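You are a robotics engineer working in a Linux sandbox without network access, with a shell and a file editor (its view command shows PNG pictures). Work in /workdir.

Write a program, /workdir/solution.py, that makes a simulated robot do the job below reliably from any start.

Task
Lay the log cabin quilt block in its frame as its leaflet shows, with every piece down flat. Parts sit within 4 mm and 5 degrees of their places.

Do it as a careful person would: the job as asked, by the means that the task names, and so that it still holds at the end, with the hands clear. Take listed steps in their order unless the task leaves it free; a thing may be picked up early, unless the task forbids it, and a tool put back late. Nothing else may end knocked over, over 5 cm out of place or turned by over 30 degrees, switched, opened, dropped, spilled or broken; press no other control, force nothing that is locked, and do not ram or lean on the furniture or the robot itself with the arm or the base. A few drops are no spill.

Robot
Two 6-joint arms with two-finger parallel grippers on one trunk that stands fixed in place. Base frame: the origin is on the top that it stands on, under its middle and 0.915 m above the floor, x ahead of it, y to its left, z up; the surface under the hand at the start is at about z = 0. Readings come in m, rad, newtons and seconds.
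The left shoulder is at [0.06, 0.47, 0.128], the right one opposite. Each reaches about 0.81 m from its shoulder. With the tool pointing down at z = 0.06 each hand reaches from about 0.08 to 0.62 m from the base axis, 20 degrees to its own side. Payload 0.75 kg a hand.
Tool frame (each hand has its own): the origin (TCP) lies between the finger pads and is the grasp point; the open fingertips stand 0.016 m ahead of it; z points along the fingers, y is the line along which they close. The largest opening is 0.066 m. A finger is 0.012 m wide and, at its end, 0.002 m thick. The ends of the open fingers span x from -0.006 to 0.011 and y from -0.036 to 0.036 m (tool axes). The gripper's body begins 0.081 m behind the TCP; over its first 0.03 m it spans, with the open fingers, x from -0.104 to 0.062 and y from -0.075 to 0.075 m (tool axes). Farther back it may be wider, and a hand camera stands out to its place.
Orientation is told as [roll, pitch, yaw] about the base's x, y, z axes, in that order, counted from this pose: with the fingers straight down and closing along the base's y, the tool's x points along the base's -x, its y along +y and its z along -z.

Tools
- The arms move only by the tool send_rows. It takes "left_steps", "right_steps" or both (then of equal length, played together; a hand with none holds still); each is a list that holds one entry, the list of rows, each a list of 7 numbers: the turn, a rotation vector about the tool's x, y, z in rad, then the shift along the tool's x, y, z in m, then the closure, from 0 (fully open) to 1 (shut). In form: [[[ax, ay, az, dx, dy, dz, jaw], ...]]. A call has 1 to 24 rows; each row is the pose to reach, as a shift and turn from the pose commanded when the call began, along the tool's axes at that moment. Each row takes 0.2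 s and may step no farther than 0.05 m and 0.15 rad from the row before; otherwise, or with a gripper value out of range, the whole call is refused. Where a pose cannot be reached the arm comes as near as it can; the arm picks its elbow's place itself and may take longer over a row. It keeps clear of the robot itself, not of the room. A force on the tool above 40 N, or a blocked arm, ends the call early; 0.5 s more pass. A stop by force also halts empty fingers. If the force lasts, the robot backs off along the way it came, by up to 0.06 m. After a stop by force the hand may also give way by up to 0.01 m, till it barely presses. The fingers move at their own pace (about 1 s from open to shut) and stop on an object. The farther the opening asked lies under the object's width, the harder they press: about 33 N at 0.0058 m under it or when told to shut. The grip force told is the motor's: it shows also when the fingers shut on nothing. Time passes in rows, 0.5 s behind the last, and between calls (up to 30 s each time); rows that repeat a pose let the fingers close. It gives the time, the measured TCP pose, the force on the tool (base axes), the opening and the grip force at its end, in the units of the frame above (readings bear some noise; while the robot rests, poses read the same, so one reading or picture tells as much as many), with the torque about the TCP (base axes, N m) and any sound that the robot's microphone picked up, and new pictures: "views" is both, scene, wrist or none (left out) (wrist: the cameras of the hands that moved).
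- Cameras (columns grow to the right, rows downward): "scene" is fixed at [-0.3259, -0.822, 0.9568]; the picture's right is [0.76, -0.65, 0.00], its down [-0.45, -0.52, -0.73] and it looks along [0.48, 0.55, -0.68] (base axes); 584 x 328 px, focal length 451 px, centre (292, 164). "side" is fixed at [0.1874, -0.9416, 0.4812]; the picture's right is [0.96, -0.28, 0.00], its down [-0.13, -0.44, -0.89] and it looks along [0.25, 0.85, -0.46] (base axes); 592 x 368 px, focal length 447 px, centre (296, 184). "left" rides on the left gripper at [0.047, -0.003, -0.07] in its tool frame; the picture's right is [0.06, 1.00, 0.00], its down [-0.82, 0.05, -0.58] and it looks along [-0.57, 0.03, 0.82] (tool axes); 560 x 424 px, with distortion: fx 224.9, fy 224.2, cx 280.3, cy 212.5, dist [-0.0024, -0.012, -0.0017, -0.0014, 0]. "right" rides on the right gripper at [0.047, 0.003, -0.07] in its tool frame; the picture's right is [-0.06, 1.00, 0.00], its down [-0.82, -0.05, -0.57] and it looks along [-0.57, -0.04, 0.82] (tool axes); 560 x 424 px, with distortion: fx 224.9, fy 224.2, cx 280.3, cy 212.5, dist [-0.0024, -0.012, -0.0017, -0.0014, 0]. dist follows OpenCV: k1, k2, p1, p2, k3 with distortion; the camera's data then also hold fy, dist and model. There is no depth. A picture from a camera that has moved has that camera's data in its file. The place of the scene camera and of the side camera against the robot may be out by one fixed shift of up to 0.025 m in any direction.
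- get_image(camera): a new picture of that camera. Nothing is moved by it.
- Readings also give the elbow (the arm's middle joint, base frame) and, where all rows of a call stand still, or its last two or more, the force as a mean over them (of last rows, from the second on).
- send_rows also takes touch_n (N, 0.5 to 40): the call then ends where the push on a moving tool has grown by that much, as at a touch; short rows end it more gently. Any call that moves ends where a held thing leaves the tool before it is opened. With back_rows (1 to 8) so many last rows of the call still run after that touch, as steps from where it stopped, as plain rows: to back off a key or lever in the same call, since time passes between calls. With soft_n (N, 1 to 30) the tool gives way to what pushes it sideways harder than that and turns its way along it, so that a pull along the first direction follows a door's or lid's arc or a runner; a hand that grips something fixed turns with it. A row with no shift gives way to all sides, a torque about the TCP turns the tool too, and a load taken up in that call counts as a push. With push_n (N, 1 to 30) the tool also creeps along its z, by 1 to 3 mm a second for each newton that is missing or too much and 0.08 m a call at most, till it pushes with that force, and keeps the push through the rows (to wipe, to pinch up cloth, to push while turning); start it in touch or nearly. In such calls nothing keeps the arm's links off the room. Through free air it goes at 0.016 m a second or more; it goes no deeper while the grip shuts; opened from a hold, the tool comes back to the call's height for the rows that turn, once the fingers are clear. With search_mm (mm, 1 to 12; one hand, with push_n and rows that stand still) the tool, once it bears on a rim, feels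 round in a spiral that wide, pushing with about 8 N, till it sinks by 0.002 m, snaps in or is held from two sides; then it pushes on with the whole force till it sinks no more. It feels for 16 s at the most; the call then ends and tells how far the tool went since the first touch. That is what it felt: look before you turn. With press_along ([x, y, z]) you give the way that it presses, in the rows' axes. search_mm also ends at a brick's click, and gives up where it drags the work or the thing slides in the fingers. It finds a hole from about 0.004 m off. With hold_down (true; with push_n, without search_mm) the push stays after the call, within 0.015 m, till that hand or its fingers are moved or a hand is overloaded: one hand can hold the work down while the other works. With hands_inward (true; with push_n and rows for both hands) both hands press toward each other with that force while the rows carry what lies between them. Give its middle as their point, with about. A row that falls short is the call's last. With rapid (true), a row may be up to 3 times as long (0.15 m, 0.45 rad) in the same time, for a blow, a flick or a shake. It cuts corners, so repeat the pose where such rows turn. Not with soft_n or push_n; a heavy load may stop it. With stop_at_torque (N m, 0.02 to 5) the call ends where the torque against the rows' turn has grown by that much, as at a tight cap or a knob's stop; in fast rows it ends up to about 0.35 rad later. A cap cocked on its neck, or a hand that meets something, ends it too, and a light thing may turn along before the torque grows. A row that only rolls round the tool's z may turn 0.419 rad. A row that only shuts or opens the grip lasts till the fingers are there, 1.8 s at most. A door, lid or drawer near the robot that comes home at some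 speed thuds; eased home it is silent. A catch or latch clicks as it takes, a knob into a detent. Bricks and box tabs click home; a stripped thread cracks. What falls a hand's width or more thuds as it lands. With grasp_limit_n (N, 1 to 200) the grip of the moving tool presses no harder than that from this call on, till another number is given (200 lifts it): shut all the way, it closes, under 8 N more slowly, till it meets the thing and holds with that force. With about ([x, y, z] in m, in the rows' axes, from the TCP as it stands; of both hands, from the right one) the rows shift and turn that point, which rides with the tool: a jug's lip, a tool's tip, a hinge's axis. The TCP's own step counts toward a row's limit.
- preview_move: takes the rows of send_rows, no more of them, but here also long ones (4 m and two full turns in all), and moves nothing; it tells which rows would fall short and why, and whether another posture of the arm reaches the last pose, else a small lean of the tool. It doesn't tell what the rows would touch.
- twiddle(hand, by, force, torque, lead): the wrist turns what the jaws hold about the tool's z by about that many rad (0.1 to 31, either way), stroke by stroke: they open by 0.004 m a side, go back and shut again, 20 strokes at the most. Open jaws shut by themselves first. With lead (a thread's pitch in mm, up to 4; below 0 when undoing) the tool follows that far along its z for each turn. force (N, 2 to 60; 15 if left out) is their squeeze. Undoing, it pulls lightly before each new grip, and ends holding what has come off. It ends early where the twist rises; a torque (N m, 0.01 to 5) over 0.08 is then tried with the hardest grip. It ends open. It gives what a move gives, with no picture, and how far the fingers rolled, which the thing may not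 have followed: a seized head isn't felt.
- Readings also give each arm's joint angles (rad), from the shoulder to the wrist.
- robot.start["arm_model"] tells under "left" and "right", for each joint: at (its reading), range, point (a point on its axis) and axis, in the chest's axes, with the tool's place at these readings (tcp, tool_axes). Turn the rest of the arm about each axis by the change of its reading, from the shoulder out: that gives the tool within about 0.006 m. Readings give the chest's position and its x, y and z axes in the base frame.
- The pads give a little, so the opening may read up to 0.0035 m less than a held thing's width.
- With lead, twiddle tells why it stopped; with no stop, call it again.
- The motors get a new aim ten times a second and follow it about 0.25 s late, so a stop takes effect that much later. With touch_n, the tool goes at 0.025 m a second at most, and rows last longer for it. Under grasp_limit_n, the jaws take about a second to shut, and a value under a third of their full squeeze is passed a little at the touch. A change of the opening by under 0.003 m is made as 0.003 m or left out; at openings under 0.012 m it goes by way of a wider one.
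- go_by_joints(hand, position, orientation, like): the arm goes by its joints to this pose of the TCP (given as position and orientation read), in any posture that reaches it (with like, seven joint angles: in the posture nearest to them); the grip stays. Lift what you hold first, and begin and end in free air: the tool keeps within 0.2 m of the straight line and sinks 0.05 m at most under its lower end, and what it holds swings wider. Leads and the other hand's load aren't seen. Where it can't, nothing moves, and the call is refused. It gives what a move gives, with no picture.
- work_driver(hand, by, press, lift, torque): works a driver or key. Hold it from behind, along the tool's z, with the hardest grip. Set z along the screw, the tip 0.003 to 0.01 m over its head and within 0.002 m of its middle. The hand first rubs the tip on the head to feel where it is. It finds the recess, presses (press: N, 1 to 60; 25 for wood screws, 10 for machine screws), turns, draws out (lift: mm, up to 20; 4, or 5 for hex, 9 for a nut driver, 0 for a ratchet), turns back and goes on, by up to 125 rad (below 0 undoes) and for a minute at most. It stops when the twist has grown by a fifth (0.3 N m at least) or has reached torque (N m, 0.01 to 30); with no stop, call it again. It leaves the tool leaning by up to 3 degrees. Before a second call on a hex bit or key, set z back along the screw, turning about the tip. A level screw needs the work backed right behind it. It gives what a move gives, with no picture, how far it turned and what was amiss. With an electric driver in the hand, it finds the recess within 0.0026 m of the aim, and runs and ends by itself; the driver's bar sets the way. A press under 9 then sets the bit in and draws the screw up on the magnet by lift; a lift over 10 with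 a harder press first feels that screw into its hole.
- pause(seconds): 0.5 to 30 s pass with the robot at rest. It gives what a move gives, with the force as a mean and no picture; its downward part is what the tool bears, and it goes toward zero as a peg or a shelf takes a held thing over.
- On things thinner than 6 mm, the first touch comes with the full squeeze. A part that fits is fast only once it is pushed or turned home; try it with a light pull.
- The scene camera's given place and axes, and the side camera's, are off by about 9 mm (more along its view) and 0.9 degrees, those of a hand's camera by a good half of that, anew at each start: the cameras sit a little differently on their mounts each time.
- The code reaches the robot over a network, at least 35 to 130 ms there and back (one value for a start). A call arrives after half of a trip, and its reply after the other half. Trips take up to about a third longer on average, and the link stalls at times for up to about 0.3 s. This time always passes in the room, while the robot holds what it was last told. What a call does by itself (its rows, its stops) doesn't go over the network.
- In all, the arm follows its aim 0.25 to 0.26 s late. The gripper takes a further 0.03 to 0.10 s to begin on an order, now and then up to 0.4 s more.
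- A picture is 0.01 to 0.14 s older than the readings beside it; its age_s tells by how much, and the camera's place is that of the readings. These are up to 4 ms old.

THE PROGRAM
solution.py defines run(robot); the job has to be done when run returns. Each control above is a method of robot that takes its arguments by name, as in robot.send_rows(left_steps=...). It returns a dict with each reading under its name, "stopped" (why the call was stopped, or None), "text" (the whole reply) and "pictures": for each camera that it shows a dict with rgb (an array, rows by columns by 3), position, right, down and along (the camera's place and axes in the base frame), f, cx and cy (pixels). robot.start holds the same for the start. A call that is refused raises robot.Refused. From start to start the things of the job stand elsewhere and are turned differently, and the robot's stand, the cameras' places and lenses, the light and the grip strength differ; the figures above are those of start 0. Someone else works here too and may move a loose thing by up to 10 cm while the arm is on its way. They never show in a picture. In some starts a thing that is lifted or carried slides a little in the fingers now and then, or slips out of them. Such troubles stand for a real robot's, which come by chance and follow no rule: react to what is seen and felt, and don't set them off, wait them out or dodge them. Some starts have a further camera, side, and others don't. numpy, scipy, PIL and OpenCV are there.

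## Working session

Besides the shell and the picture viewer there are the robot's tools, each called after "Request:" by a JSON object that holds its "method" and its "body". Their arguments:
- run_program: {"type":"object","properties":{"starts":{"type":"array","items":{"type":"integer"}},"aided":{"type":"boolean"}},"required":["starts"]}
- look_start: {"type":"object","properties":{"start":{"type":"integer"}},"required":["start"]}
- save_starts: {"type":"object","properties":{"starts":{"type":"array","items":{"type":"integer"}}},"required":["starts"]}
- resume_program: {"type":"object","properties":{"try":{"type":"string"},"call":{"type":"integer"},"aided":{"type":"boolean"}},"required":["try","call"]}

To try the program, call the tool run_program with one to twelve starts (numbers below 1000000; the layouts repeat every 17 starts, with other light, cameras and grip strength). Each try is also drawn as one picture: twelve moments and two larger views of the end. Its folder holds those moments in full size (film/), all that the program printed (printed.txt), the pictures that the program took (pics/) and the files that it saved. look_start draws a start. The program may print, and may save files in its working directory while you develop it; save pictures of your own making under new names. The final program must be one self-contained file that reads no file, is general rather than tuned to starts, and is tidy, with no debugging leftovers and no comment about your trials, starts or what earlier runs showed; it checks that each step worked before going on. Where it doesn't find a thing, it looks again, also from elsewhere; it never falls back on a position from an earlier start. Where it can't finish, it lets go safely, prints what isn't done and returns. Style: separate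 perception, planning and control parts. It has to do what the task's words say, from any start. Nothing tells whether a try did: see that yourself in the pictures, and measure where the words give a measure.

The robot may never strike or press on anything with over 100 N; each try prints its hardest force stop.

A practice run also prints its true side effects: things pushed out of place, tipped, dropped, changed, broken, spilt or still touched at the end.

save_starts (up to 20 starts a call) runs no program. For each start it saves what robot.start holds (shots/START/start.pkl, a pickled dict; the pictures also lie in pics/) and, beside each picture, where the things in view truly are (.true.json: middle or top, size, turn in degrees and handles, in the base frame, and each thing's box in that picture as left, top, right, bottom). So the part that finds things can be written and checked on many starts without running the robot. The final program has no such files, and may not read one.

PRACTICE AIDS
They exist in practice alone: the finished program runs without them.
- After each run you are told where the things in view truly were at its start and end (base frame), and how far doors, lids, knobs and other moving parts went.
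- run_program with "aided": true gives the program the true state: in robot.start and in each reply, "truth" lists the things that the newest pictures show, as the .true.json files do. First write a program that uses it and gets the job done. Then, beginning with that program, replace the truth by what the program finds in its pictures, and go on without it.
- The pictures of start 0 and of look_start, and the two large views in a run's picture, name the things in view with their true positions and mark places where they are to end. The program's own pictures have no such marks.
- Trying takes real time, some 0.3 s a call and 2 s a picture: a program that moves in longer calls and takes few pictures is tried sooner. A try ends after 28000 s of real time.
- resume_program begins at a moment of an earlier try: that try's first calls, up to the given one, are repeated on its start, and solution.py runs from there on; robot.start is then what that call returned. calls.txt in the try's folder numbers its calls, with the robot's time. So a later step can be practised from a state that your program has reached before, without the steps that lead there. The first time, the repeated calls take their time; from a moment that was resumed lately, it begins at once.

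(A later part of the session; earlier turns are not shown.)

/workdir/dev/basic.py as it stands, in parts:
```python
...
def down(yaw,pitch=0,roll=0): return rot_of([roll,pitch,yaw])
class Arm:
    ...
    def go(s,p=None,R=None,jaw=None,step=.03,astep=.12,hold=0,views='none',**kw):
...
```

Request:
{"method": "run_program", "body": {"starts": [3]}}

```text
start 3: the program ran to its end; ended at 14 s after 10 calls; force stops 0; side effects: none; picture: runs/005_start3/film.png
truly, at the start (base frame, m): quilt block frame middle [0.291, -0.122, 0.012], turned -89.0 degrees; long blue log middle [0.243, 0.31, 0.013], turned 10.0 degrees; short blue log middle [0.262, 0.131, 0.013], turned 10.0 degrees; long pink log middle [0.274, 0.194, 0.013], turned 10.0 degrees; short pink log middle [0.293, 0.258, 0.013], turned 10.0 degrees; long purple log middle [0.371, -0.507, 0.017], turned -6.0 degrees; short purple log middle [0.295, -0.318, 0.017], turned -6.0 degrees; long yellow log middle [0.394, -0.389, 0.017], turned -6.0 degrees; short yellow log middle [0.269, -0.436, 0.017], turned -6.0 degrees; long green log middle [0.401, -0.45, 0.021], turned -6.0 degrees; short green log middle [0.264, -0.375, 0.021], turned -6.0 degrees; long cream log middle [0.425, -0.332, 0.021], turned -6.0 degrees; short cream log middle [0.163, 0.235, 0.021], turned 10.0 degrees; red hearth square middle [0.239, -0.493, 0.025], turned -6.0 degrees; cocoa packet middle [0.511, -0.034, 0.01], turned -98.0 degrees; long log tray middle [0.259, 0.218, 0.007], turned -80.0 degrees
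truly, at the end (base frame, m): quilt block frame middle [0.291, -0.122, 0.012], turned -89.0 degrees; long blue log middle [0.243, 0.31, 0.013], turned 10.0 degrees; short blue log middle [0.262, 0.131, 0.013], turned 10.0 degrees; long pink log middle [0.274, 0.194, 0.013], turned 10.0 degrees; short pink log middle [0.293, 0.258, 0.013], turned 10.0 degrees; long purple log middle [0.371, -0.507, 0.017], turned -6.0 degrees; short purple log middle [0.295, -0.318, 0.017], turned -6.0 degrees; long yellow log middle [0.394, -0.389, 0.017], turned -6.0 degrees; short yellow log middle [0.269, -0.436, 0.017], turned -6.0 degrees; long green log middle [0.401, -0.45, 0.021], turned -6.0 degrees; short green log middle [0.264, -0.375, 0.021], turned -6.0 degrees; long cream log middle [0.425, -0.332, 0.021], turned -6.0 degrees; short cream log middle [0.163, 0.235, 0.021], turned 10.0 degrees; red hearth square middle [0.239, -0.493, 0.025], turned -6.0 degrees; box of mints middle [0.587, -0.029, 0.033], turned -98.0 degrees; long log tray middle [0.259, 0.218, 0.007], turned -80.0 degrees
 13.6 cmd [ 0.72 -0.05  0.25] err mm [-164.   -49.2    6.6] deg [ 0.33  4.7  -0.16] F [-1.2, -1.2, 0.8] op 0.0659 None
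t: 13.6
left_position: [0.2502, 0.2203, 0.2478]
left_orientation: [0.0, 0.005, 0.002]
left_force: [0.8, -2.8, 0.4]
left_wrist_torque: [0.0, -0.01, 0.01]
left_opening: 0.0659
left_finger_force: 0.1
left_joint angles: [0.916, -0.147, 0.0, 1.672, 0.005, 1.621, 0.916]
left_elbow: [0.069, 0.458, 0.4342]
right_position: [0.556, -0.0992, 0.2566]
right_orientation: [0.007, -0.618, -0.007]
right_force: [-1.2, -1.2, 0.8]
right_wrist_torque: [0.13, -0.15, 0.07]
right_opening: 0.0659
right_finger_force: 0.1
right_joint angles: [0.771, 0.86, 0.0, 0.222, -0.414, 1.587, 0.668]
right_elbow: [0.251, -0.284, 0.279]
right hand out of reach, approached as far as the arm can: row 1 (row 1: the arm is stretched; short by 0.024 m and 0.0 rad)
right joints allow a turn about the tool's z of: [2.269, -3.665]
chest position: [0.0001, -0.0001, 0.128]
chest axes: [[1.0, 0.0, 0.0], [0.0, 1.0, 0.0], [0.0, 0.0, 1.0]]
{'stopped': None, 't': 13.6, 'left_position': [0.2502, 0.2203, 0.2478], 'left_orientation': [0.0, 0.005, 0.002], 'left_force': [0.8, -2.8, 0.4], 'left_wrist_torque': [0.0, -0.01, 0.01], 'left_opening': 0.0659, 'left_finger_force': 0.1, 'left_joint angles': [0.916, -0.147, 0.0, 1.672, 0.005, 1.621, 0.916], 'left_elbow': [0.069, 0.458, 0.4342], 'right_position': [0.556, -0.0992, 0.2566], 'right_orientation': [0.007, -0.618, -0.007], 'right_force': [-1.2, -1.2, 0.8], 'right_wrist_torque': [0.13, -0.15, 0.07], 'right_opening': 0.0659, 'right_finger_force': 0.1, 'right_joint angles': [0.771, 0.86, 0.0, 0.222, -0.414, 1.587, 0.668], 'right_elbow': [0.251, -0.284, 0.279], 'right hand out of reach, approached as far as the arm can': 'row 1 (row 1: the arm is stretched; short by 0.024 m and 0.0 rad)', "right joints allow a turn about the tool's z of": [2.269, -3.665], 'chest position': [0.0001, -0.0001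, 0.128], 'chest axes': [[1.0, 0.0, 0.0], [0.0, 1.0, 0.0], [0.0, 0.0, 1.0]]}
{'stopped': None, 'text': 'right hand would fall short: row 1, 2 (row 1: the arm is stretched; short by 0.13 m and 0.0 rad; no clear posture reaches the last pose from here; it does with the tool turned by [0.419, 0.0, 0.314] rad about the base axes)', 'right hand would fall short': 'row 1, 2 (row 1: the arm is stretched; short by 0.13 m and 0.0 rad; no clear posture reaches the last pose from here; it does with the tool turned by [0.419, 0.0, 0.314] rad about the base axes)', 'pictures': {}}
```

```bash
cd /workdir; python3 -c "
import cv2,numpy as np,pickle,glob
o=pickle.load(open(sorted(glob.glob('runs/*/out.pkl'))[-1],'rb'))
ims=[r['pictures']['right']['rgb'][::-1,::-1,::-1] for r in o[2:8]]
cv2.imwrite(f'v/r.png',np.vstack([np.hstack(ims[r*3:r*3+3]) for r in range(2)]))
"; cat $(ls -d runs/*|tail -1)/printed.txt | cut -c1-700
```

```text
left t 2.2 cmd [0.25 0.22 0.25] err mm [ 1.5 -2.4 -2.2] deg [0.   0.29 0.  ] F [2.4, -4.9, 1.6] op 0.0659 None
right t 4.6 cmd [ 0.52 -0.2   0.26] err mm [-4.7 -0.8  0. ] deg [ 0.2   0.86 -0.01] F [-7.4, -4.1, -3.0] op 0.0659 None
right t 6.0 cmd [ 0.655 -0.16   0.25 ] err mm [-50.1 -13.2  -6.1] deg [-0.14  3.27 -0.38] F [0.2, 1.5, 0.9] op 0.0659 None
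right t 7.1 cmd [ 0.655 -0.16   0.2  ] err mm [-50.1 -12.1 -10.2] deg [-0.35  3.49  0.18] F [8.9, 7.8, 3.3] op 0.0659 None
right t 8.3 cmd [ 0.655 -0.2    0.14 ] err mm [-54.2 -13.2   3.9] deg [ 0.22  2.18 -0.05] F [-12.1, -6.2, -4.4] op 0.0659 None
right t 9.3 cmd [ 0.66 -0.25  0.13] err mm [-53.7 -11.2 -16. ] deg [-0.27  4.58  0.  ] F [9.7, 4.7, 1.2] op 0.0659 None
right t 11.2 cmd [ 0.55 -0.2   0.26] err mm [-44.7 -14.6 -13. ] deg [-0.62  3.95 -0.02] F [-0.8, -0.6, -3.5] op 0.0659 None
right t 12.8 cmd [ 0.62 -0.05  0.25] err mm [-64.4 -50.1  10.5] deg [ 0.76  4.63 -0.35] F [-2.3, -3.2, -0.7] op 0.0659 None
right t 13.6 cmd [ 0.72 -0.05  0.25] err mm [-164.   -49.2    6.6] deg [ 0.33  4.7  -0.16] F [-1.2, -1.2, 0.8] op 0.0659 None
t: 13.6
left_position: [0.2502, 0.2203, 0.2478]
left_orientation: [0.0, 0.005, 0.002]
left_force: [0.8, -2.8, 0.4]
left_wrist_torque: [0.0, -0.01, 0.01]
left_opening: 0.0659
left_finger_force: 0.1
left_joint angles: [0.916, -0.147, 0.0, 1.672, 0.005, 1.621, 0.916]
left_elbow: [0.069, 0.458, 0.4342]
right_position: [0.556, -0.0992, 0.2566]
right_orientation: [0.007, -0.618, -0.007]
right_force: [-1.2, -1.2, 0.8]
right_wrist_torque: [0.13, -0.15, 0.07]
right_opening: 0.0659
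right_finger_force: 0.1
right_joint angles: [0.771, 0.86, 0.0, 0.222, -0.414, 1.587, 0.668]
right_elbow: [0.251, -0.284, 0.279]
right hand out of reach, approached as far as the arm can: row 1 (row 1: the arm is stretched; short by 0.024 m and 0.0 rad)
right joints allow a turn about the tool's z of: [2.269, -3.665]
chest position: [0.0001, -0.0001, 0.128]
chest axes: [[1.0, 0.0, 0.0], [0.0, 1.0, 0.0], [0.0, 0.0, 1.0]]
{'stopped': None, 't': 13.6, 'left_position': [0.2502, 0.2203, 0.2478], 'left_orientation': [0.0, 0.005, 0.002], 'left_force': [0.8, -2.8, 0.4], 'left_wrist_torque': [0.0, -0.01, 0.01], 'left_opening': 0.0659, 'left_finger_force': 0.1, 'left_joint angles': [0.916, -0.147, 0.0, 1.672, 0.005, 1.621, 0.916], 'left_elbow': [0.069, 0.458, 0.4342], 'right_position': [0.556, -0.0992, 0.2566], 'right_orientation': [0.007, -0.618, -0.007], 'right_force': [-1.2, -1.2, 0.8], 'right_wrist_torque': [0.13, -0.15, 0.07], 'right_opening': 0.0659, 'right_finger_force': 0.1, 'right_joint angles': [0.771, 0.86, 0.0, 0.222, -0.414, 1.587, 0.668], 'right_elbow': [0.251, -0.284, 0.279], 'right hand out of reach, 
{'stopped': None, 'text': 'right hand would fall short: row 1, 2 (row 1: the arm is stretched; short by 0.13 m and 0.0 rad; no clear posture reaches the last pose from here; it does with the tool turned by [0.419, 0.0, 0.314] rad about the base axes)', 'right hand would fall short': 'row 1, 2 (row 1: the arm is stretched; short by 0.13 m and 0.0 rad; no clear posture reaches the last pose from here; it does with the tool turned by [0.419, 0.0, 0.314] rad about the base axes)', 'pictures': {}}
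```

View /workdir/v/r.png

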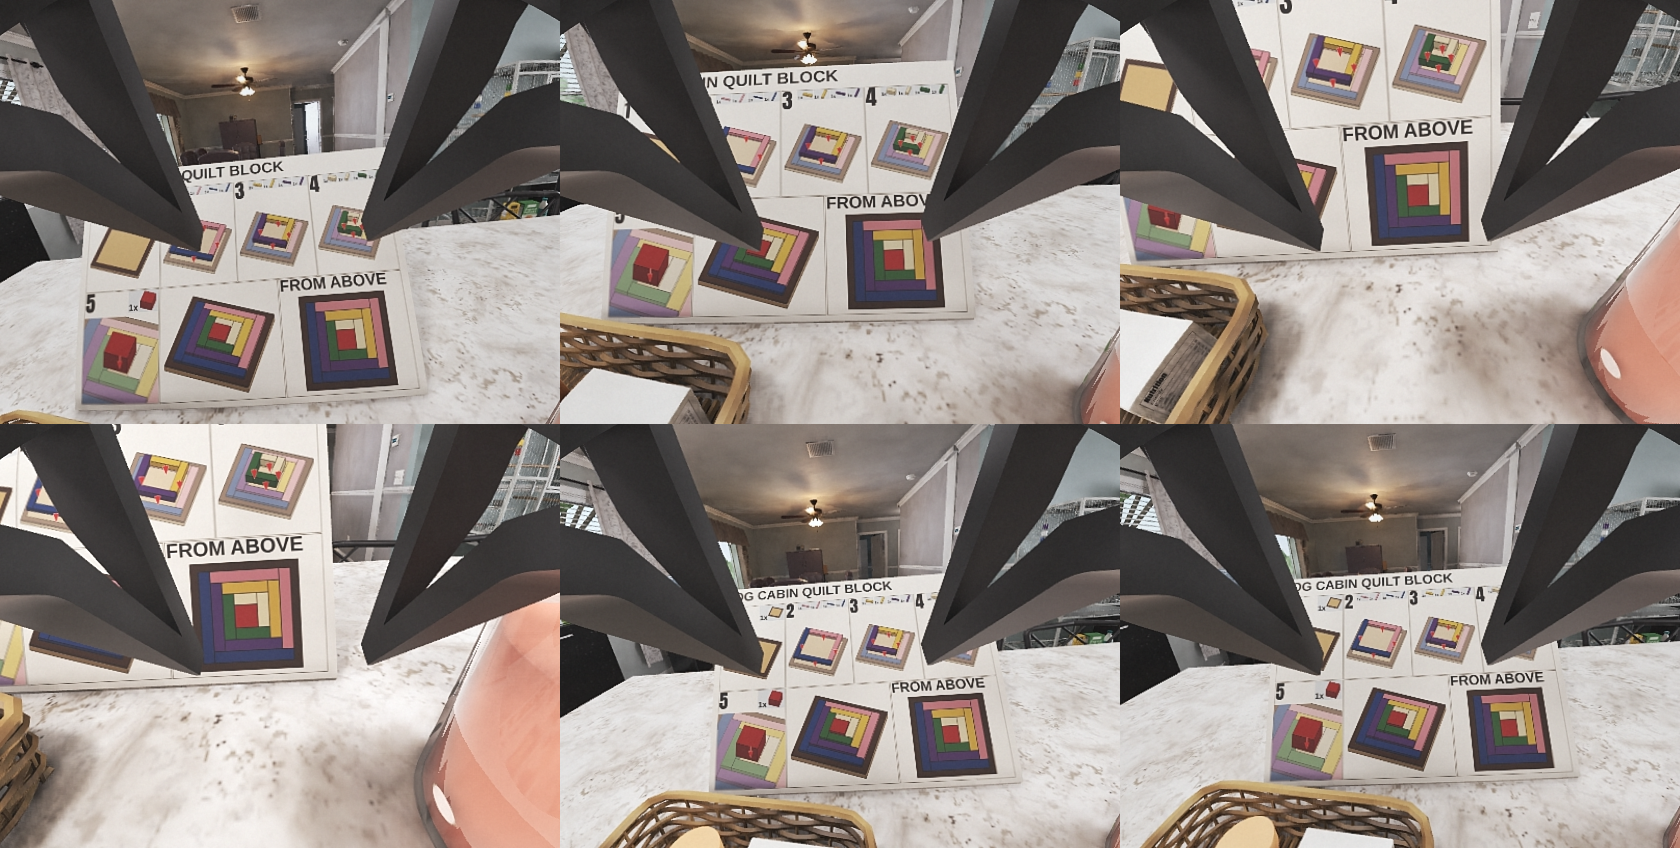

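```bash
cd /workdir; python3 -c "
import cv2,numpy as np,pickle,glob
o=pickle.load(open('runs/005_start3/out.pkl','rb'))
o4=pickle.load(open('runs/004_start3/out.pkl','rb'))
g=lambda r:np.ascontiguousarray(r['pictures']['right']['rgb'][::-1,::-1,::-1])
def w(im,q,S=(600,600)):
    H=cv2.getPerspectiveTransform(np.float32(q),np.float32([[0,0],[S[0],0],S,[0,S[1]]]))
    x=cv2.warpPerspective(im,H,S,flags=cv2.INTER_CUBIC)
    return (255*(x/255.)**.6).astype(np.uint8)
a=w(g(o[5]),[[189,564-424],[298,557-424],[303,667-424],[194,672-424]])
b=w(g(o4[5]),[[121,620-424],[235,613-424],[241,735-424],[126,738-424]])
c=w(g(o4[3]),[[0,180],[330,180],[330,345],[0,345]],(1200,600))
cv2.imwrite('v/r.png',np.vstack([np.hstack([a,b]),c]))
"
```

```text
(no output)
```

View /workdir/v/r.png

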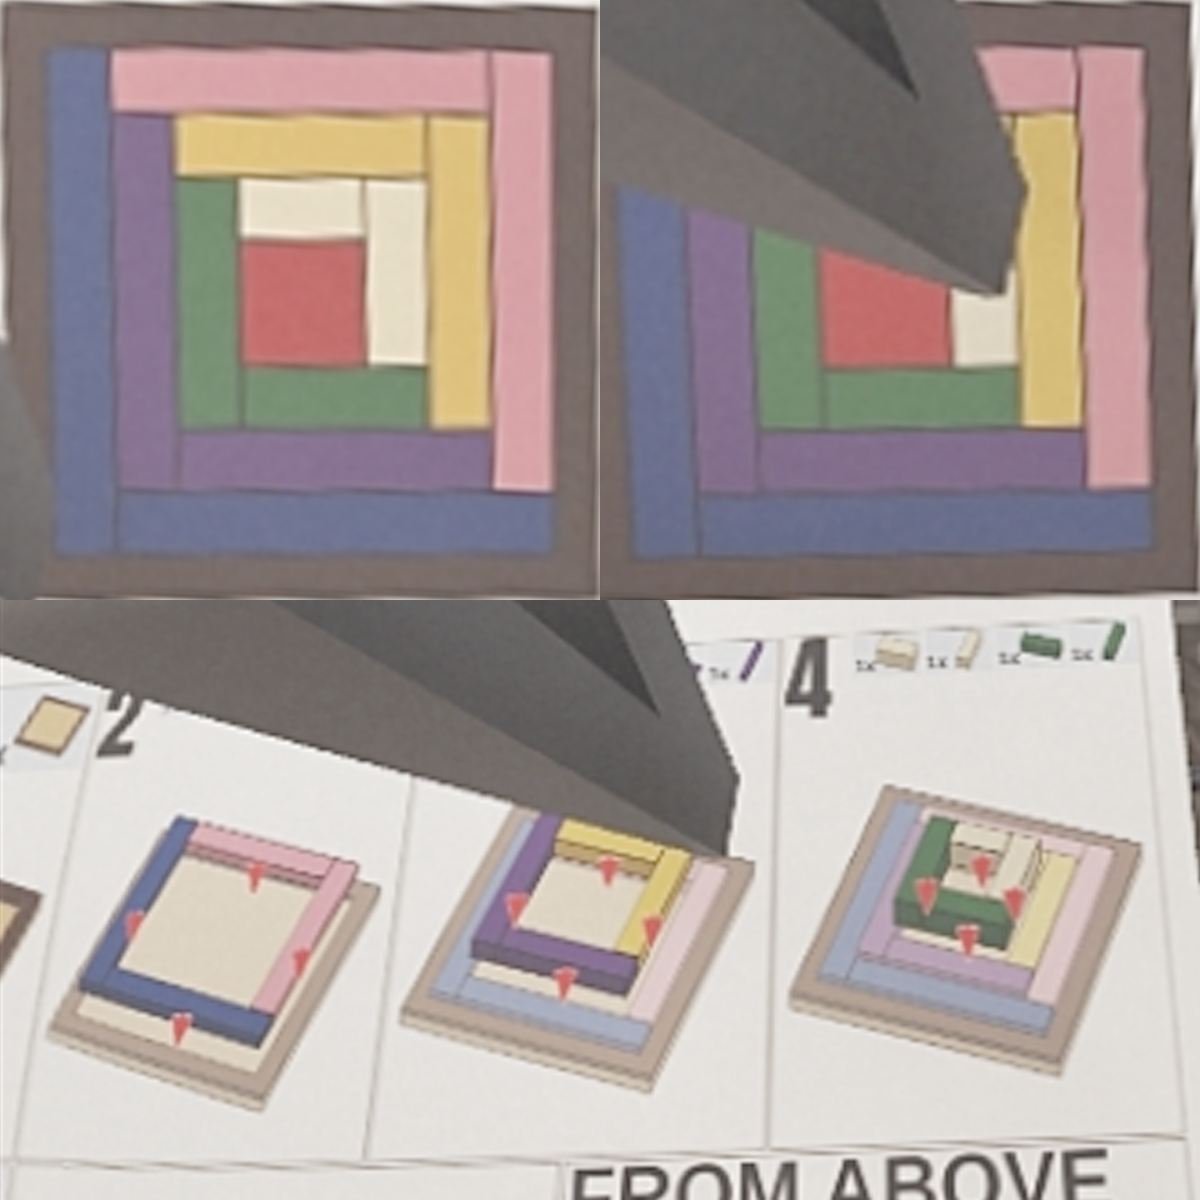

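```bash
cd /workdir
cat dev/basic.py > solution.py; cat >> solution.py <<'EOF'
def run(robot):
    L=Arm(robot,'left');R=Arm(robot,'right')
    T={t['name']:t for t in robot.start['truth']}
    out=[]
    def rec(r,tag):
        out.append(dict(tag=tag,p=R.p.copy(),R=R.R.copy(),r=r))
    rec(robot.start,'start')
    L.go([.25,.22,.25],down(0))
    c=np.array(T['quilt block frame']['centre'])
    p0=np.array([c[0]-.03,c[1],.16])
    r=robot.go_by_joints(hand='right',position=list(map(float,p0)),orientation=[0,0,0]);print(r['text'])
    R.p,R.R=p0,down(0); rec(r,'joints')
    rec(R.go(views='wrist'),'high')
    p0[2]=.09
    rec(R.go(p0,views='wrist'),'low')
    for ax in range(3):
        for k in [2,4,6,8,10,12,14,12,10,8,6,4,2,0,-2,-4,-6,-8,-10,-8,-6,-4,-2,0]:
            p=p0.copy();p[ax]+=k*1e-3
            rec(R.go(p,views='wrist' if k%4==0 else 'none'),f'ax{ax}')
    for ax in range(3):
        for k in [.5,1,1.5,2,1.5,1,.5,0,-.5,-1,-1.5,-1,-.5,0]:
            w=np.zeros(3);w[ax]=np.radians(k)
            rec(R.go(p0,Rot.from_rotvec(w).as_matrix()@down(0),views='wrist' if k%1==0 else 'none'),f'rot{ax}')
    rec(robot.pause(seconds=3),'pause')
    for yaw in [-1.57,0,1.57,3.14]:
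        rec(R.go(c*[1,1,0]+[0,0,.1]-.03*np.array([np.cos(yaw),np.sin(yaw),0]),down(yaw),views='wrist'),'yaw')
    R.go(R=down(1.57));R.go(R=down(0))
    for j in [.25,.5,.63,.8,1,0]:
        rec(R.go(jaw=j,hold=4,views='wrist'),'jaw')
    pickle.dump(out,open('out.pkl','wb'))
EOF
```

```text
(no output)
```

Request:
{"method": "run_program", "body": {"starts": [0], "aided": true}}

```text
start 0: the program ran to its end; ended at 126 s after 131 calls; force stops 0; side effects: none; picture: runs/006_start0/film.png
truly, at the start (base frame, m): quilt block frame middle [0.255, -0.1, 0.012], turned -1.0 degrees; long blue log middle [0.259, 0.295, 0.013], turned 1.0 degrees; short blue log middle [0.251, 0.114, 0.013], turned 1.0 degrees; long pink log middle [0.272, 0.175, 0.013], turned 1.0 degrees; short pink log middle [0.3, 0.235, 0.013], turned 1.0 degrees; long purple log middle [0.372, -0.479, 0.017], turned 7.0 degrees; short purple log middle [0.255, -0.312, 0.017], turned 7.0 degrees; long yellow log middle [0.367, -0.359, 0.017], turned 7.0 degrees; short yellow log middle [0.256, -0.433, 0.017], turned 7.0 degrees; long green log middle [0.387, -0.417, 0.021], turned 7.0 degrees; short green log middle [0.237, -0.375, 0.021], turned 7.0 degrees; long cream log middle [0.385, -0.297, 0.021], turned 7.0 degrees; short cream log middle [0.168, 0.233, 0.021], turned 1.0 degrees; red hearth square middle [0.24, -0.495, 0.025], turned 7.0 degrees; long log tray middle [0.261, 0.202, 0.007], turned -89.0 degrees; cocoa packet middle [0.511, -0.034, 0.01], turned -98.0 degrees
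truly, at the end (base frame, m): quilt block frame middle [0.255, -0.1, 0.012], turned -1.0 degrees; long blue log middle [0.259, 0.295, 0.013], turned 1.0 degrees; short blue log middle [0.251, 0.114, 0.013], turned 1.0 degrees; long pink log middle [0.272, 0.175, 0.013], turned 1.0 degrees; short pink log middle [0.3, 0.235, 0.013], turned 1.0 degrees; long purple log middle [0.372, -0.479, 0.017], turned 7.0 degrees; short purple log middle [0.255, -0.312, 0.017], turned 7.0 degrees; long yellow log middle [0.367, -0.359, 0.017], turned 7.0 degrees; short yellow log middle [0.256, -0.433, 0.017], turned 7.0 degrees; long green log middle [0.387, -0.417, 0.021], turned 7.0 degrees; short green log middle [0.237, -0.375, 0.021], turned 7.0 degrees; long cream log middle [0.385, -0.297, 0.021], turned 7.0 degrees; short cream log middle [0.168, 0.233, 0.021], turned 1.0 degrees; red hearth square middle [0.24, -0.495, 0.025], turned 7.0 degrees; long log tray middle [0.261, 0.202, 0.007], turned -89.0 degrees; cocoa packet middle [0.511, -0.034, 0.01], turned -98.0 degrees
0.4] deg [-1.22  0.67  0.1 ] F [0.7, 2.7, 0.5] op 0.066 None
right t 85.6 cmd [ 0.225 -0.1    0.09 ] err mm [-0.3 -0.8 60.4] deg [-1.21  0.67  0.42] F [0.3, 2.4, 0.9] op 0.066 None
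right t 86.3 cmd [ 0.225 -0.1    0.09 ] err mm [-0.3 -0.9 60.4] deg [-1.2   0.74  0.01] F [0.4, 1.4, 0.2] op 0.066 None
right t 87.1 cmd [ 0.225 -0.1    0.09 ] err mm [-0.6 -1.3 59.4] deg [-1.2   0.7   0.22] F [1.5, 3.5, 1.9] op 0.066 None
right t 87.8 cmd [ 0.225 -0.1    0.09 ] err mm [-0.7 -1.4 59.4] deg [-1.31  0.71  0.38] F [0.3, 1.4, -1.3] op 0.066 None
right t 88.6 cmd [ 0.225 -0.1    0.09 ] err mm [-0.7 -1.4 59.5] deg [-1.3   0.72  0.08] F [0.4, 0.2, -0.5] op 0.066 None
right t 89.3 cmd [ 0.225 -0.1    0.09 ] err mm [-0.7 -1.4 59.5] deg [-1.19  0.71 -0.08] F [0.6, 1.5, -0.9] op 0.066 None
right t 90.1 cmd [ 0.225 -0.1    0.09 ] err mm [-0.7 -1.4 59.6] deg [-1.19  0.7  -0.41] F [0.6, -0.1, -1.0] op 0.066 None
right t 90.8 cmd [ 0.225 -0.1    0.09 ] err mm [-0.7 -1.3 59.7] deg [-1.2   0.69  0.12] F [-1.0, -0.5, -1.5] op 0.066 None
right t 97.8 cmd [ 0.255 -0.07   0.1  ] err mm [-2.4 -1.  65. ] deg [-0.69  0.28  0.34] F [-2.9, -6.3, -1.3] op 0.066 None
right t 101.1 cmd [ 0.225 -0.1    0.1  ] err mm [ 1.7  0.8 55.1] deg [-2.    0.93 -0.5 ] F [2.8, 5.8, 1.0] op 0.066 None
right t 104.5 cmd [ 0.255 -0.13   0.1  ] err mm [-0.7  2.3 56.2] deg [-2.    1.09  0.04] F [2.8, 6.2, -0.2] op 0.066 None
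right t 107.8 cmd [ 0.285 -0.1    0.1  ] err mm [-2.8 -2.4 64.8] deg [-0.69  0.29 -0.4 ] F [-3.8, -5.6, -1.0] op 0.066 None
right t 111.2 cmd [ 0.285 -0.1    0.1  ] err mm [-1.4 -1.2 65.1] deg [-0.8   0.4   0.46] F [-1.0, -0.9, 0.9] op 0.066 None
right t 114.5 cmd [ 0.285 -0.1    0.1  ] err mm [-1.1 -0.9 64.8] deg [-0.69  0.4   0.69] F [0.3, -0.1, 0.6] op 0.066 None
right t 116.3 cmd [ 0.285 -0.1    0.1  ] err mm [-0.9 -0.7 64.7] deg [-0.69  0.28  0.4 ] F [-0.5, -0.4, 0.9] op 0.05 None
right t 118.0 cmd [ 0.285 -0.1    0.1  ] err mm [-0.1 -0.8 63.8] deg [-0.52  0.4   0.17] F [-0.8, -1.0, 0.6] op 0.033 None
right t 119.8 cmd [ 0.285 -0.1    0.1  ] err mm [-0.7 -1.3 64.1] deg [-0.8   0.57  0.23] F [-2.8, -4.3, -2.2] op 0.024 None
right t 121.6 cmd [ 0.285 -0.1    0.1  ] err mm [-0.5 -1.3 64.2] deg [-0.8   0.46  0.23] F [-0.8, -2.3, -0.3] op 0.0129 None
right t 123.3 cmd [ 0.285 -0.1    0.1  ] err mm [-0.3 -1.2 64.2] deg [-0.8   0.4   0.23] F [-1.2, -2.1, -0.7] op 0.0 None
right t 125.7 cmd [ 0.285 -0.1    0.1  ] err mm [-0.2 -1.1 63.9] deg [-0.8  0.4  0. ] F [-0.4, -1.1, 1.9] op 0.066 None
```

```bash
cd /workdir; grep -v "^left\|^chest" $(ls -d runs/*|tail -1)/printed.txt | sed 's/cmd \[[^]]*\]//; s/op 0.0659 None//; s/right t//' | cut -c1-150 | sed -n '1,125p'
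```

```text
t: 3.3
right_position: [0.2265, -0.1018, 0.1603]
right_orientation: [-0.002, -0.002, 0.0]
right_force: [0.4, -0.4, 2.1]
right_wrist_torque: [-0.16, 0.04, 0.04]
right_opening: 0.066
right_finger_force: 0.1
right_joint angles: [1.147, 0.169, 0.0, 1.581, -0.002, 1.393, 1.147]
right_elbow: [0.1051, -0.3699, 0.4141]
 4.1  err mm [ 1.  -1.1 -0.8] deg [-0.11 -0.11 -0.  ] F [0.7, -0.2, 1.5] op 0.066 None
 4.8  err mm [ 0.9 -1.2 69. ] deg [-0.23 -0.11 -0.  ] F [0.3, 0.1, 2.0] op 0.066 None
 5.6  err mm [-1.3 -1.2 67.6] deg [-0.29  0.    0.  ] F [-1.7, -1.6, 1.4] op 0.066 None
 6.3  err mm [-1.7 -1.6 66.8] deg [-0.4  -0.    0.11] F [-1.7, -2.4, 0.0] op 0.066 None
 7.1  err mm [-2.5 -2.2 66.5] deg [-0.4  -0.    0.11] F [-1.7, -2.8, 0.7] op 0.066 None
 7.8  err mm [-3.2 -2.4 64.9] deg [-0.57  0.11  0.12] F [-3.0, -5.7, -0.9] op 0.066 None
 8.6  err mm [-2.8 -2.4 65.2] deg [-0.52  0.11  0.  ] F [-2.3, -5.3, -1.1] op 0.066 None
 9.3  err mm [-1.8 -1.6 65.3] deg [-0.4   0.11  0.  ] F [-3.1, -5.9, -1.7] op 0.066 None
 10.1  err mm [-1.9 -2.1 64.4] deg [-0.46  0.11  0.  ] F [-2.9, -5.1, -2.0] op 0.066 None
 10.8  err mm [ 0.1 -2.  64.5] deg [-0.46  0.11  0.  ] F [-1.5, -4.3, -1.2] op 0.066 None
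 11.6  err mm [ 1.1 -1.3 64.7] deg [-0.46  0.11  0.  ] F [1.6, -0.2, 1.0] op 0.066 None
 12.3  err mm [ 1.5 -0.8 64.4] deg [-0.46  0.11  0.  ] F [-0.4, -0.2, 0.9] op 0.066 None
 13.1  err mm [ 1.4 -0.3 64.1] deg [-0.57  0.11  0.  ] F [2.0, 1.6, 2.1] op 0.066 None
 13.9  err mm [ 1.2  0.2 63.7] deg [-0.69  0.23  0.  ] F [1.1, 1.8, 1.7] op 0.066 None
 14.7  err mm [ 1.3 -0.7 61.4] deg [-0.97  0.29  0.  ] F [0.4, 2.3, 1.1] op 0.066 None
 15.5  err mm [ 1.5 -0.1 61.6] deg [-1.03  0.4   0.12] F [1.6, 3.5, 1.4] op 0.066 None
 16.2  err mm [ 1.4 -0.7 59.6] deg [-1.32  0.51  0.12] F [1.3, 3.6, 1.0] op 0.066 None
 17.0  err mm [ 1.5 -0.6 59. ] deg [-1.43  0.57  0.01] F [1.8, 3.9, 1.0] op 0.066 None
 17.7  err mm [ 1.8 -0.1 58.6] deg [-1.49  0.57  0.01] F [2.3, 4.1, 1.2] op 0.066 None
 18.5  err mm [ 1.  -0.3 57.1] deg [-1.72  0.69  0.01] F [3.1, 5.4, 1.1] op 0.066 None
 19.2  err mm [ 1.7  0.  57.1] deg [-1.72  0.69  0.12] F [3.0, 4.4, 1.3] op 0.066 None
 20.0  err mm [-0.4  0.  57.1] deg [-1.72  0.69  0.12] F [1.2, 2.7, 0.4] op 0.066 None
 20.7  err mm [-1.9 -0.3 57.3] deg [-1.72  0.69  0.12] F [-0.7, 1.4, -0.4] op 0.066 None
 21.5  err mm [-1.5 -1.1 57.6] deg [-1.72  0.69  0.01] F [0.2, 0.1, -1.9] op 0.066 None
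 22.2  err mm [-2.3 -1.7 57.7] deg [-1.6   0.69  0.01] F [-0.8, -1.2, -1.0] op 0.066 None
 23.0  err mm [-2.5 -1.6 58.3] deg [-1.49  0.63  0.01] F [-1.9, -2.0, -2.8] op 0.066 None
 23.7  err mm [-1.5 -2.5 60.2] deg [-1.32  0.46  0.01] F [-1.8, -3.4, -2.5] op 0.066 None
 24.5  err mm [-0.6 -2.4 63.5] deg [-0.8   0.34  0.  ] F [-1.3, -4.9, -1.7] op 0.066 None
 25.2  err mm [ 0.1 -2.4 65.8] deg [-0.52  0.17  0.  ] F [-2.8, -5.2, -2.2] op 0.066 None
 26.0  err mm [ 0.  -3.4 65.1] deg [-0.57  0.17  0.  ] F [-2.0, -5.4, -1.5] op 0.066 None
 26.8  err mm [ 0.8 -2.5 65.7] deg [-0.52  0.17  0.  ] F [-3.0, -6.0, -2.0] op 0.066 None
 27.5  err mm [ 0.1 -2.2 65. ] deg [-0.52  0.17  0.  ] F [-1.4, -5.2, -1.8] op 0.066 None
 28.3  err mm [-0.2 -2.2 65.2] deg [-0.57  0.17  0.  ] F [-1.9, -6.1, -2.2] op 0.066 None
 29.0  err mm [-0.3 -0.1 65.2] deg [-0.57  0.17  0.  ] F [0.0, -0.9, -0.6] op 0.066 None
 29.8  err mm [-0.7  0.7 63.6] deg [-0.8  0.4  0. ] F [0.8, 2.1, 2.1] op 0.066 None
 30.5  err mm [-0.9  0.9 61.2] deg [-1.2   0.52  0.01] F [2.0, 4.0, 1.8] op 0.066 None
 31.3  err mm [-0.8  0.8 58.3] deg [-1.49  0.63  0.01] F [1.0, 5.2, 1.5] op 0.066 None
 32.0  err mm [-1.1  1.  55.7] deg [-1.78  0.8   0.01] F [3.1, 5.0, 1.0] op 0.066 None
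 32.8  err mm [-1.   0.8 54.1] deg [-2.12  0.86  0.02] F [2.1, 7.4, 0.7] op 0.066 None
 33.5  err mm [-0.7  0.5 54.4] deg [-2.12  0.86  0.02] F [2.2, 6.4, 1.8] op 0.066 None
 34.3  err mm [-0.4  0.7 54.2] deg [-2.12  0.86  0.13] F [2.6, 6.8, 0.5] op 0.066 None
 35.0  err mm [-0.7  0.8 55. ] deg [-2.12  0.86  0.13] F [2.8, 6.2, 0.8] op 0.066 None
 35.8  err mm [-0.5  1.3 54.8] deg [-2.12  0.86  0.13] F [2.5, 7.4, 1.0] op 0.066 None
 36.5  err mm [-0.1  0.4 55.1] deg [-2.12  0.97  0.13] F [2.7, 7.2, 0.8] op 0.066 None
 37.3  err mm [-0.5  0.  55.3] deg [-2.12  0.97  0.13] F [2.8, 6.8, 0.5] op 0.066 None
 38.0  err mm [-0.5 -2.1 55.4] deg [-2.01  1.03  0.08] F [-0.2, 0.1, -0.8] op 0.066 None
 38.8  err mm [-0.2 -3.1 56.5] deg [-1.89  0.86  0.13] F [-0.1, -1.2, -1.5] op 0.066 None
 39.5  err mm [ 0.3 -2.7 59.1] deg [-1.38  0.63  0.12] F [-0.4, -2.8, -1.7] op 0.066 None
 40.3  err mm [ 0.7 -2.7 62. ] deg [-1.03  0.51  0.12] F [-1.6, -4.5, -2.5] op 0.066 None
 41.0  err mm [ 0.3 -1.8 64.7] deg [-0.57  0.29  0.12] F [-2.7, -4.8, -1.8] op 0.066 None
 41.8  err mm [ 0.  -2.2 63. ] deg [-0.69  0.4   0.12] F [-0.5, -3.9, -1.2] op 0.066 None
 42.5  err mm [ 0.  -2.2 62.4] deg [-0.92  0.4   0.06] F [-2.1, -4.2, -1.1] op 0.066 None
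 43.3  err mm [-0.1 -2.2 62.2] deg [-0.92  0.4   0.06] F [-1.6, -4.0, -1.9] op 0.066 None
 44.2  err mm [-0.2 -2.1 61.2] deg [-0.97  0.52  0.06] F [-1.4, -4.4, -2.5] op 0.066 None
 44.9  err mm [-0.4 -2.3 61.1] deg [-1.09  0.51  0.12] F [-1.6, -3.6, -2.4] op 0.066 None
 45.7  err mm [-0.1 -2.2 60.6] deg [-1.09  0.51  0.12] F [-1.5, -4.0, -1.8] op 0.066 None
 46.4  err mm [-0.1 -1.6 60.6] deg [-1.09  0.51  0.12] F [-1.9, -3.4, -3.7] op 0.066 None
 47.2  err mm [-0.1 -1.5 62.7] deg [-0.97  0.52  0.06] F [1.1, 1.6, 0.8] op 0.066 None
 47.9  err mm [ 0.2 -0.8 64.4] deg [-0.8   0.4   0.12] F [1.1, 1.7, 1.4] op 0.066 None
 48.7  err mm [ 0.6 -0.1 66.1] deg [-0.57  0.29  0.12] F [1.3, 1.6, 2.0] op 0.066 None
 49.4  err mm [ 0.2 -0.5 66.5] deg [-0.69  0.29  0.12] F [0.6, 1.7, 3.1] op 0.066 None
 50.2  err mm [ 0.4 -0.1 67.4] deg [-0.52  0.29  0.12] F [1.0, 1.1, 2.3] op 0.066 None
 51.0  err mm [ 0.4 -0.4 67.1] deg [-0.52  0.17  0.12] F [0.4, 0.6, 1.8] op 0.066 None
 51.7  err mm [ 0.2 -0.8 67. ] deg [-0.52  0.29  0.12] F [-0.2, 2.3, 1.8] op 0.066 None
 52.5  err mm [ 0.3 -0.2 67.8] deg [-0.4   0.17  0.12] F [-0.2, 1.4, 2.8] op 0.066 None
 53.2  err mm [ 0.3 -0.6 68.1] deg [-0.4   0.17  0.12] F [0.3, 2.3, 2.7] op 0.066 None
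 54.0  err mm [ 0.3 -0.7 68.4] deg [-0.29  0.23  0.12] F [1.0, 0.6, 2.0] op 0.066 None
 54.7  err mm [ 0.4 -0.5 68.7] deg [-0.23  0.11  0.11] F [0.7, 0.0, 2.4] op 0.066 None
 55.5  err mm [ 0.4 -0.7 68.5] deg [-0.29  0.23  0.12] F [-1.2, -0.4, 1.2] op 0.066 None
 56.2  err mm [ 0.4 -0.5 66.2] deg [-0.29  0.23  0.12] F [-1.3, -2.0, 0.5] op 0.066 None
 57.0  err mm [ 0.2 -0.8 64.2] deg [-0.4   0.23  0.12] F [-1.2, -2.4, 0.0] op 0.066 None
 57.7  err mm [-0.2 -2.  62.1] deg [-0.8   0.4   0.12] F [-1.7, -3.6, -1.5] op 0.066 None
 58.5  err mm [-0.6 -2.3 61.3] deg [-0.92  0.51  0.12] F [-1.5, -3.9, -2.5] op 0.066 None
 59.2  err mm [-0.8 -2.4 60.7] deg [-0.97  0.51  0.12] F [-1.9, -4.1, -2.5] op 0.066 None
 60.0  err mm [-0.7 -2.3 60.8] deg [-1.47  0.51  0.12] F [0.4, -0.4, 0.5] op 0.066 None
 60.7  err mm [-1.4 -1.3 60.8] deg [-1.69  0.8   0.18] F [0.6, 2.0, 1.2] op 0.066 None
 61.5  err mm [-1.  -0.1 60. ] deg [-1.79  0.57  0.12] F [2.0, 4.1, 1.5] op 0.066 None
 62.2  err mm [-1.3  0.7 57.9] deg [-1.89  0.8   0.24] F [2.1, 5.3, 1.2] op 0.066 None
 63.0  err mm [-1.3  0.6 57.9] deg [-1.39  0.8   0.24] F [1.5, 4.6, 0.8] op 0.066 None
 63.7  err mm [-0.7 -0.4 57.9] deg [-1.12  0.63  0.29] F [-0.2, -0.1, -1.5] op 0.066 None
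 64.5  err mm [-0.5 -1.9 59.7] deg [-1.19  0.63 -0.17] F [-0.7, -2.8, -2.2] op 0.066 None
 65.2  err mm [-0.2 -2.7 60.8] deg [-0.97  0.63 -0.17] F [-1.6, -4.2, -1.5] op 0.066 None
 66.0  err mm [ 0.4 -2.4 63. ] deg [-0.59  0.4  -0.23] F [-1.3, -4.6, -2.5] op 0.066 None
 66.7  err mm [ 0.1 -2.4 65.5] deg [-0.2   0.4  -0.23] F [-2.3, -5.2, -2.0] op 0.066 None
 67.5  err mm [-0.1 -2.5 65.1] deg [-0.62  0.4  -0.23] F [-2.0, -5.8, -2.2] op 0.066 None
 68.2  err mm [-0.4 -1.9 65.2] deg [-1.    0.46 -0.17] F [0.1, -1.0, 0.8] op 0.066 None
 69.0  err mm [ 0.2 -0.3 64.2] deg [-0.99  0.29 -0.17] F [1.2, 2.2, 2.0] op 0.066 None
 69.8  err mm [-0.8 -0.2 60.5] deg [-1.2   0.58 -0.22] F [2.0, 4.2, 1.3] op 0.066 None
 70.5  err mm [-1.2 -0.9 60.1] deg [-1.37  0.3  -0.21] F [-1.6, -2.1, -1.6] op 0.066 None
 71.3  err mm [-1.6 -1.1 60.3] deg [-1.26  0.38 -0.15] F [-1.3, -3.0, -2.7] op 0.066 None
 72.0  err mm [-1.8 -1.2 60.5] deg [-1.03  0.39 -0.08] F [-1.3, -3.1, -1.7] op 0.066 None
 72.8  err mm [-2.1 -0.9 61.9] deg [-1.09  0.01 -0.08] F [-1.9, -3.9, -2.1] op 0.066 None
 73.5  err mm [-2.  -0.8 62. ] deg [-1.03  0.51 -0.08] F [-2.6, -4.0, -2.1] op 0.066 None
 74.3  err mm [-0.9 -1.  62.3] deg [-1.09  0.78  0.03] F [0.9, 1.5, 0.9] op 0.066 None
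 75.0  err mm [ 0.  -1.6 62. ] deg [-1.2   0.93  0.02] F [0.2, 0.3, -0.3] op 0.066 None
 75.8  err mm [ 0.5 -1.4 62. ] deg [-1.43  0.8   0.01] F [1.5, 2.2, 0.9] op 0.066 None
 76.5  err mm [ 0.9 -0.3 60.3] deg [-1.32  0.73 -0.  ] F [1.7, 4.2, 1.0] op 0.066 None
 77.3  err mm [ 0.5 -0.3 60.2] deg [-1.37  1.   -0.13] F [1.7, 2.3, -0.2] op 0.066 None
 78.0  err mm [ 1.5 -0.5 59.5] deg [-1.37  0.99 -0.14] F [1.9, 4.0, 2.0] op 0.066 None
 78.8  err mm [ 1.4 -0.6 59.5] deg [-1.37  0.49 -0.13] F [1.4, 2.4, -0.1] op 0.066 None
 79.5  err mm [-0.8 -0.7 59.5] deg [-1.37  0.62 -0.23] F [-0.2, 0.0, -1.7] op 0.066 None
 80.3  err mm [-0.8 -0.6 59.6] deg [-1.37  0.12 -0.23] F [-0.1, -0.3, -2.3] op 0.066 None
 81.0  err mm [-0.6 -1.1 60.2] deg [-1.32  0.68 -0.21] F [-0.8, -2.1, -2.3] op 0.066 None
 81.8  err mm [-0.5 -1.1 60.3] deg [-1.33  0.67 -0.19] F [-0.1, 0.0, -0.2] op 0.066 None
 82.5  err mm [-0.5 -1.  60.4] deg [-1.33  0.66 -0.4 ] F [-1.0, 0.1, -1.0] op 0.066 None
 83.3  err mm [-0.4 -0.9 60.5] deg [-1.23  0.64  0.13] F [0.1, 1.0, 0.4] op 0.066 None
 84.1  err mm [-0.3 -0.7 60.4] deg [-1.22  0.65  0.4 ] F [1.7, 3.7, 1.4] op 0.066 None
 84.8  err mm [-0.3 -0.8 60.4] deg [-1.22  0.67  0.1 ] F [0.7, 2.7, 0.5] op 0.066 None
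 85.6  err mm [-0.3 -0.8 60.4] deg [-1.21  0.67  0.42] F [0.3, 2.4, 0.9] op 0.066 None
 86.3  err mm [-0.3 -0.9 60.4] deg [-1.2   0.74  0.01] F [0.4, 1.4, 0.2] op 0.066 None
 87.1  err mm [-0.6 -1.3 59.4] deg [-1.2   0.7   0.22] F [1.5, 3.5, 1.9] op 0.066 None
 87.8  err mm [-0.7 -1.4 59.4] deg [-1.31  0.71  0.38] F [0.3, 1.4, -1.3] op 0.066 None
 88.6  err mm [-0.7 -1.4 59.5] deg [-1.3   0.72  0.08] F [0.4, 0.2, -0.5] op 0.066 None
 89.3  err mm [-0.7 -1.4 59.5] deg [-1.19  0.71 -0.08] F [0.6, 1.5, -0.9] op 0.066 None
 90.1  err mm [-0.7 -1.4 59.6] deg [-1.19  0.7  -0.41] F [0.6, -0.1, -1.0] op 0.066 None
 90.8  err mm [-0.7 -1.3 59.7] deg [-1.2   0.69  0.12] F [-1.0, -0.5, -1.5] op 0.066 None
```

```bash
cd /workdir; python3 -c "import matplotlib; print(matplotlib.__version__)"; cat > dev/kin.py <<'EOF'
import numpy as np
from scipy.spatial.transform import Rotation as Rot
R0=np.diag([-1.,1,-1])
def rot_of(o): return Rot.from_euler('xyz',o).as_matrix()@R0
IDX=[0,1,3,4,5,6]
class Kin:
    def __init__(s,start,name):
        m=start['arm_model'][name];s.at=np.array(m['at'])[IDX]
        s.pt=np.array(m['point'])[IDX]+start['chest position'];s.ax=np.array(m['axis'])[IDX];s.ax/=np.linalg.norm(s.ax,axis=1)[:,None]
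        s.tcp=np.array(m['tcp'])+start['chest position'];s.R=Rot.from_matrix(np.array(m['tool_axes']).T).as_matrix()
    def fk(s,q):
        R=np.eye(3);t=np.zeros(3);A=[];P=[]
        for a,p,d in zip(s.ax,s.pt,q-s.at):
            A.append(R@a);P.append(R@p+t)
            r=Rot.from_rotvec(a*d).as_matrix();t=t+R@(p-r@p);R=R@r
        x=R@s.tcp+t;A=np.array(A);P=np.array(P)
        return x,R@s.R,np.vstack([np.cross(A,x-P).T,A.T])
    def ik(s,p,R,q):
        q=q.copy()
        for i in range(20):
            x,r,J=s.fk(q);e=np.r_[p-x,Rot.from_matrix(R@r.T).as_rotvec()]
            q+=np.linalg.solve(J,e)
            if abs(e).max()<1e-8:break
        return q
EOF
cat > dev/a1.py <<'EOF'
import pickle,sys,cv2; sys.path.insert(0,'dev')
from kin import *
np.set_printoptions(suppress=True,linewidth=200)
o=pickle.load(open('runs/006_start0/out.pkl','rb'))
K=Kin(o[0]['r'],'right')
E=[];C=[];TAU=[];res=[]
for e in o[1:]:
    r=e['r'];q=np.array(r['right_joint angles'])[IDX]
    p=e['p']+([0,0,.07] if e['tag'] not in('joints','high') else 0)
    if e['tag']=='joints': p=np.array([.225,-.1,.16])
    x,R,J=K.fk(q);res.append(np.r_[(x-r['right_position'])*1e3,np.degrees(Rot.from_matrix(R@rot_of(r['right_orientation']).T).as_rotvec())])
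    qm=K.ik(np.array(r['right_position']),rot_of(r['right_orientation']),q);qc=K.ik(p,e['R'],q)
    E.append(qc-qm);C.append(qc);TAU.append(J.T@np.r_[r['right_force'],r['right_wrist_torque']])
E=np.array(E)*1e3;C=np.array(C)*1e3;TAU=np.array(TAU);res=np.array(res)
print('fk residual',res.mean(0).round(2),res.std(0).round(2),abs(res).max(0).round(2))
for j in range(6): print(j,'tau/e',np.polyfit(E[:,j]/1e3,TAU[:,j],1).round(2),np.corrcoef(E[:,j],TAU[:,j])[0,1].round(2))
im=np.full((1200,1400,3),255,np.uint8)
n=len(E)-12
for j in range(6):
    y0=100+200*j;s=[8,3,5,5,5,3][j]
    cv2.line(im,(0,y0),(1400,y0),(200,200,200))
    c=C[:n,j]-C[2,j];m=c-E[:n,j];s=90/max(abs(c).max(),abs(m).max())
    for a,col in((c,(0,0,255)),(m,(255,0,0)),(E[:n,j],(0,150,0))):
        pts=np.int32(np.c_[20+np.arange(n)*11.5,y0-a*s]);cv2.polylines(im,[pts],False,col,1,cv2.LINE_AA)
        for p in pts:cv2.circle(im,tuple(map(int,p)),2,col,-1)
    cv2.putText(im,f'j{j} full={90/s:.1f} mrad  e in [{E[:n,j].min():.1f},{E[:n,j].max():.1f}]',(5,y0-80),0,.5,(0,0,0))
cv2.imwrite('v/p.png',im)
print(E[-12:].round(1))
EOF
python3 dev/a1.py
```

```text
fk residual [ 0.08  0.04  0.25  0.01  0.01 -0.01] [0.26 0.21 0.29 0.06 0.05 0.06] [0.73 0.66 1.14 0.18 0.13 0.14]
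0 tau/e [-28.65   0.01] -0.39
1 tau/e [1.43 0.08] 0.03
2 tau/e [-178.81   -1.26] -0.85
3 tau/e [-2.62 -0.01] -0.06
4 tau/e [94.13 -0.16] 0.59
5 tau/e [-1.68 -0.  ] -0.31
[[  0.9 -17.5 -10.9  -2.4   4.4   3.5]
 [  1.  -17.  -10.6  -2.3   5.8   3.5]
 [ -4.2  -4.1 -10.7   0.8   1.8   1.7]
 [  3.3 -38.4   2.3  -0.6  -2.4  -5.3]
 [ -4.8 -39.6   6.    0.7  -6.2  -4.2]
 [ -3.6   0.9 -18.8   1.8   5.  -10.8]
 [ -1.9  -7.5  -7.    2.    1.6   4.9]
 [  1.3  -8.   -9.3  -1.3   5.9   4.5]
 [  0.7  -9.3  -6.4  -1.2  -1.5   4.9]
 [  0.3  -8.9  -6.6   0.5  -0.6   4.3]
 [  0.2  -9.2  -6.2   1.4  -0.2   4.1]
 [  0.3  -9.8  -6.3   1.3   0.5   0.2]]Traceback (most recent call last):
  File "<string>", line 1, in <module>
    import matplotlib; print(matplotlib.__version__)
    ^^^^^^^^^^^^^^^^^
ModuleNotFoundError: No module named 'matplotlib'
```

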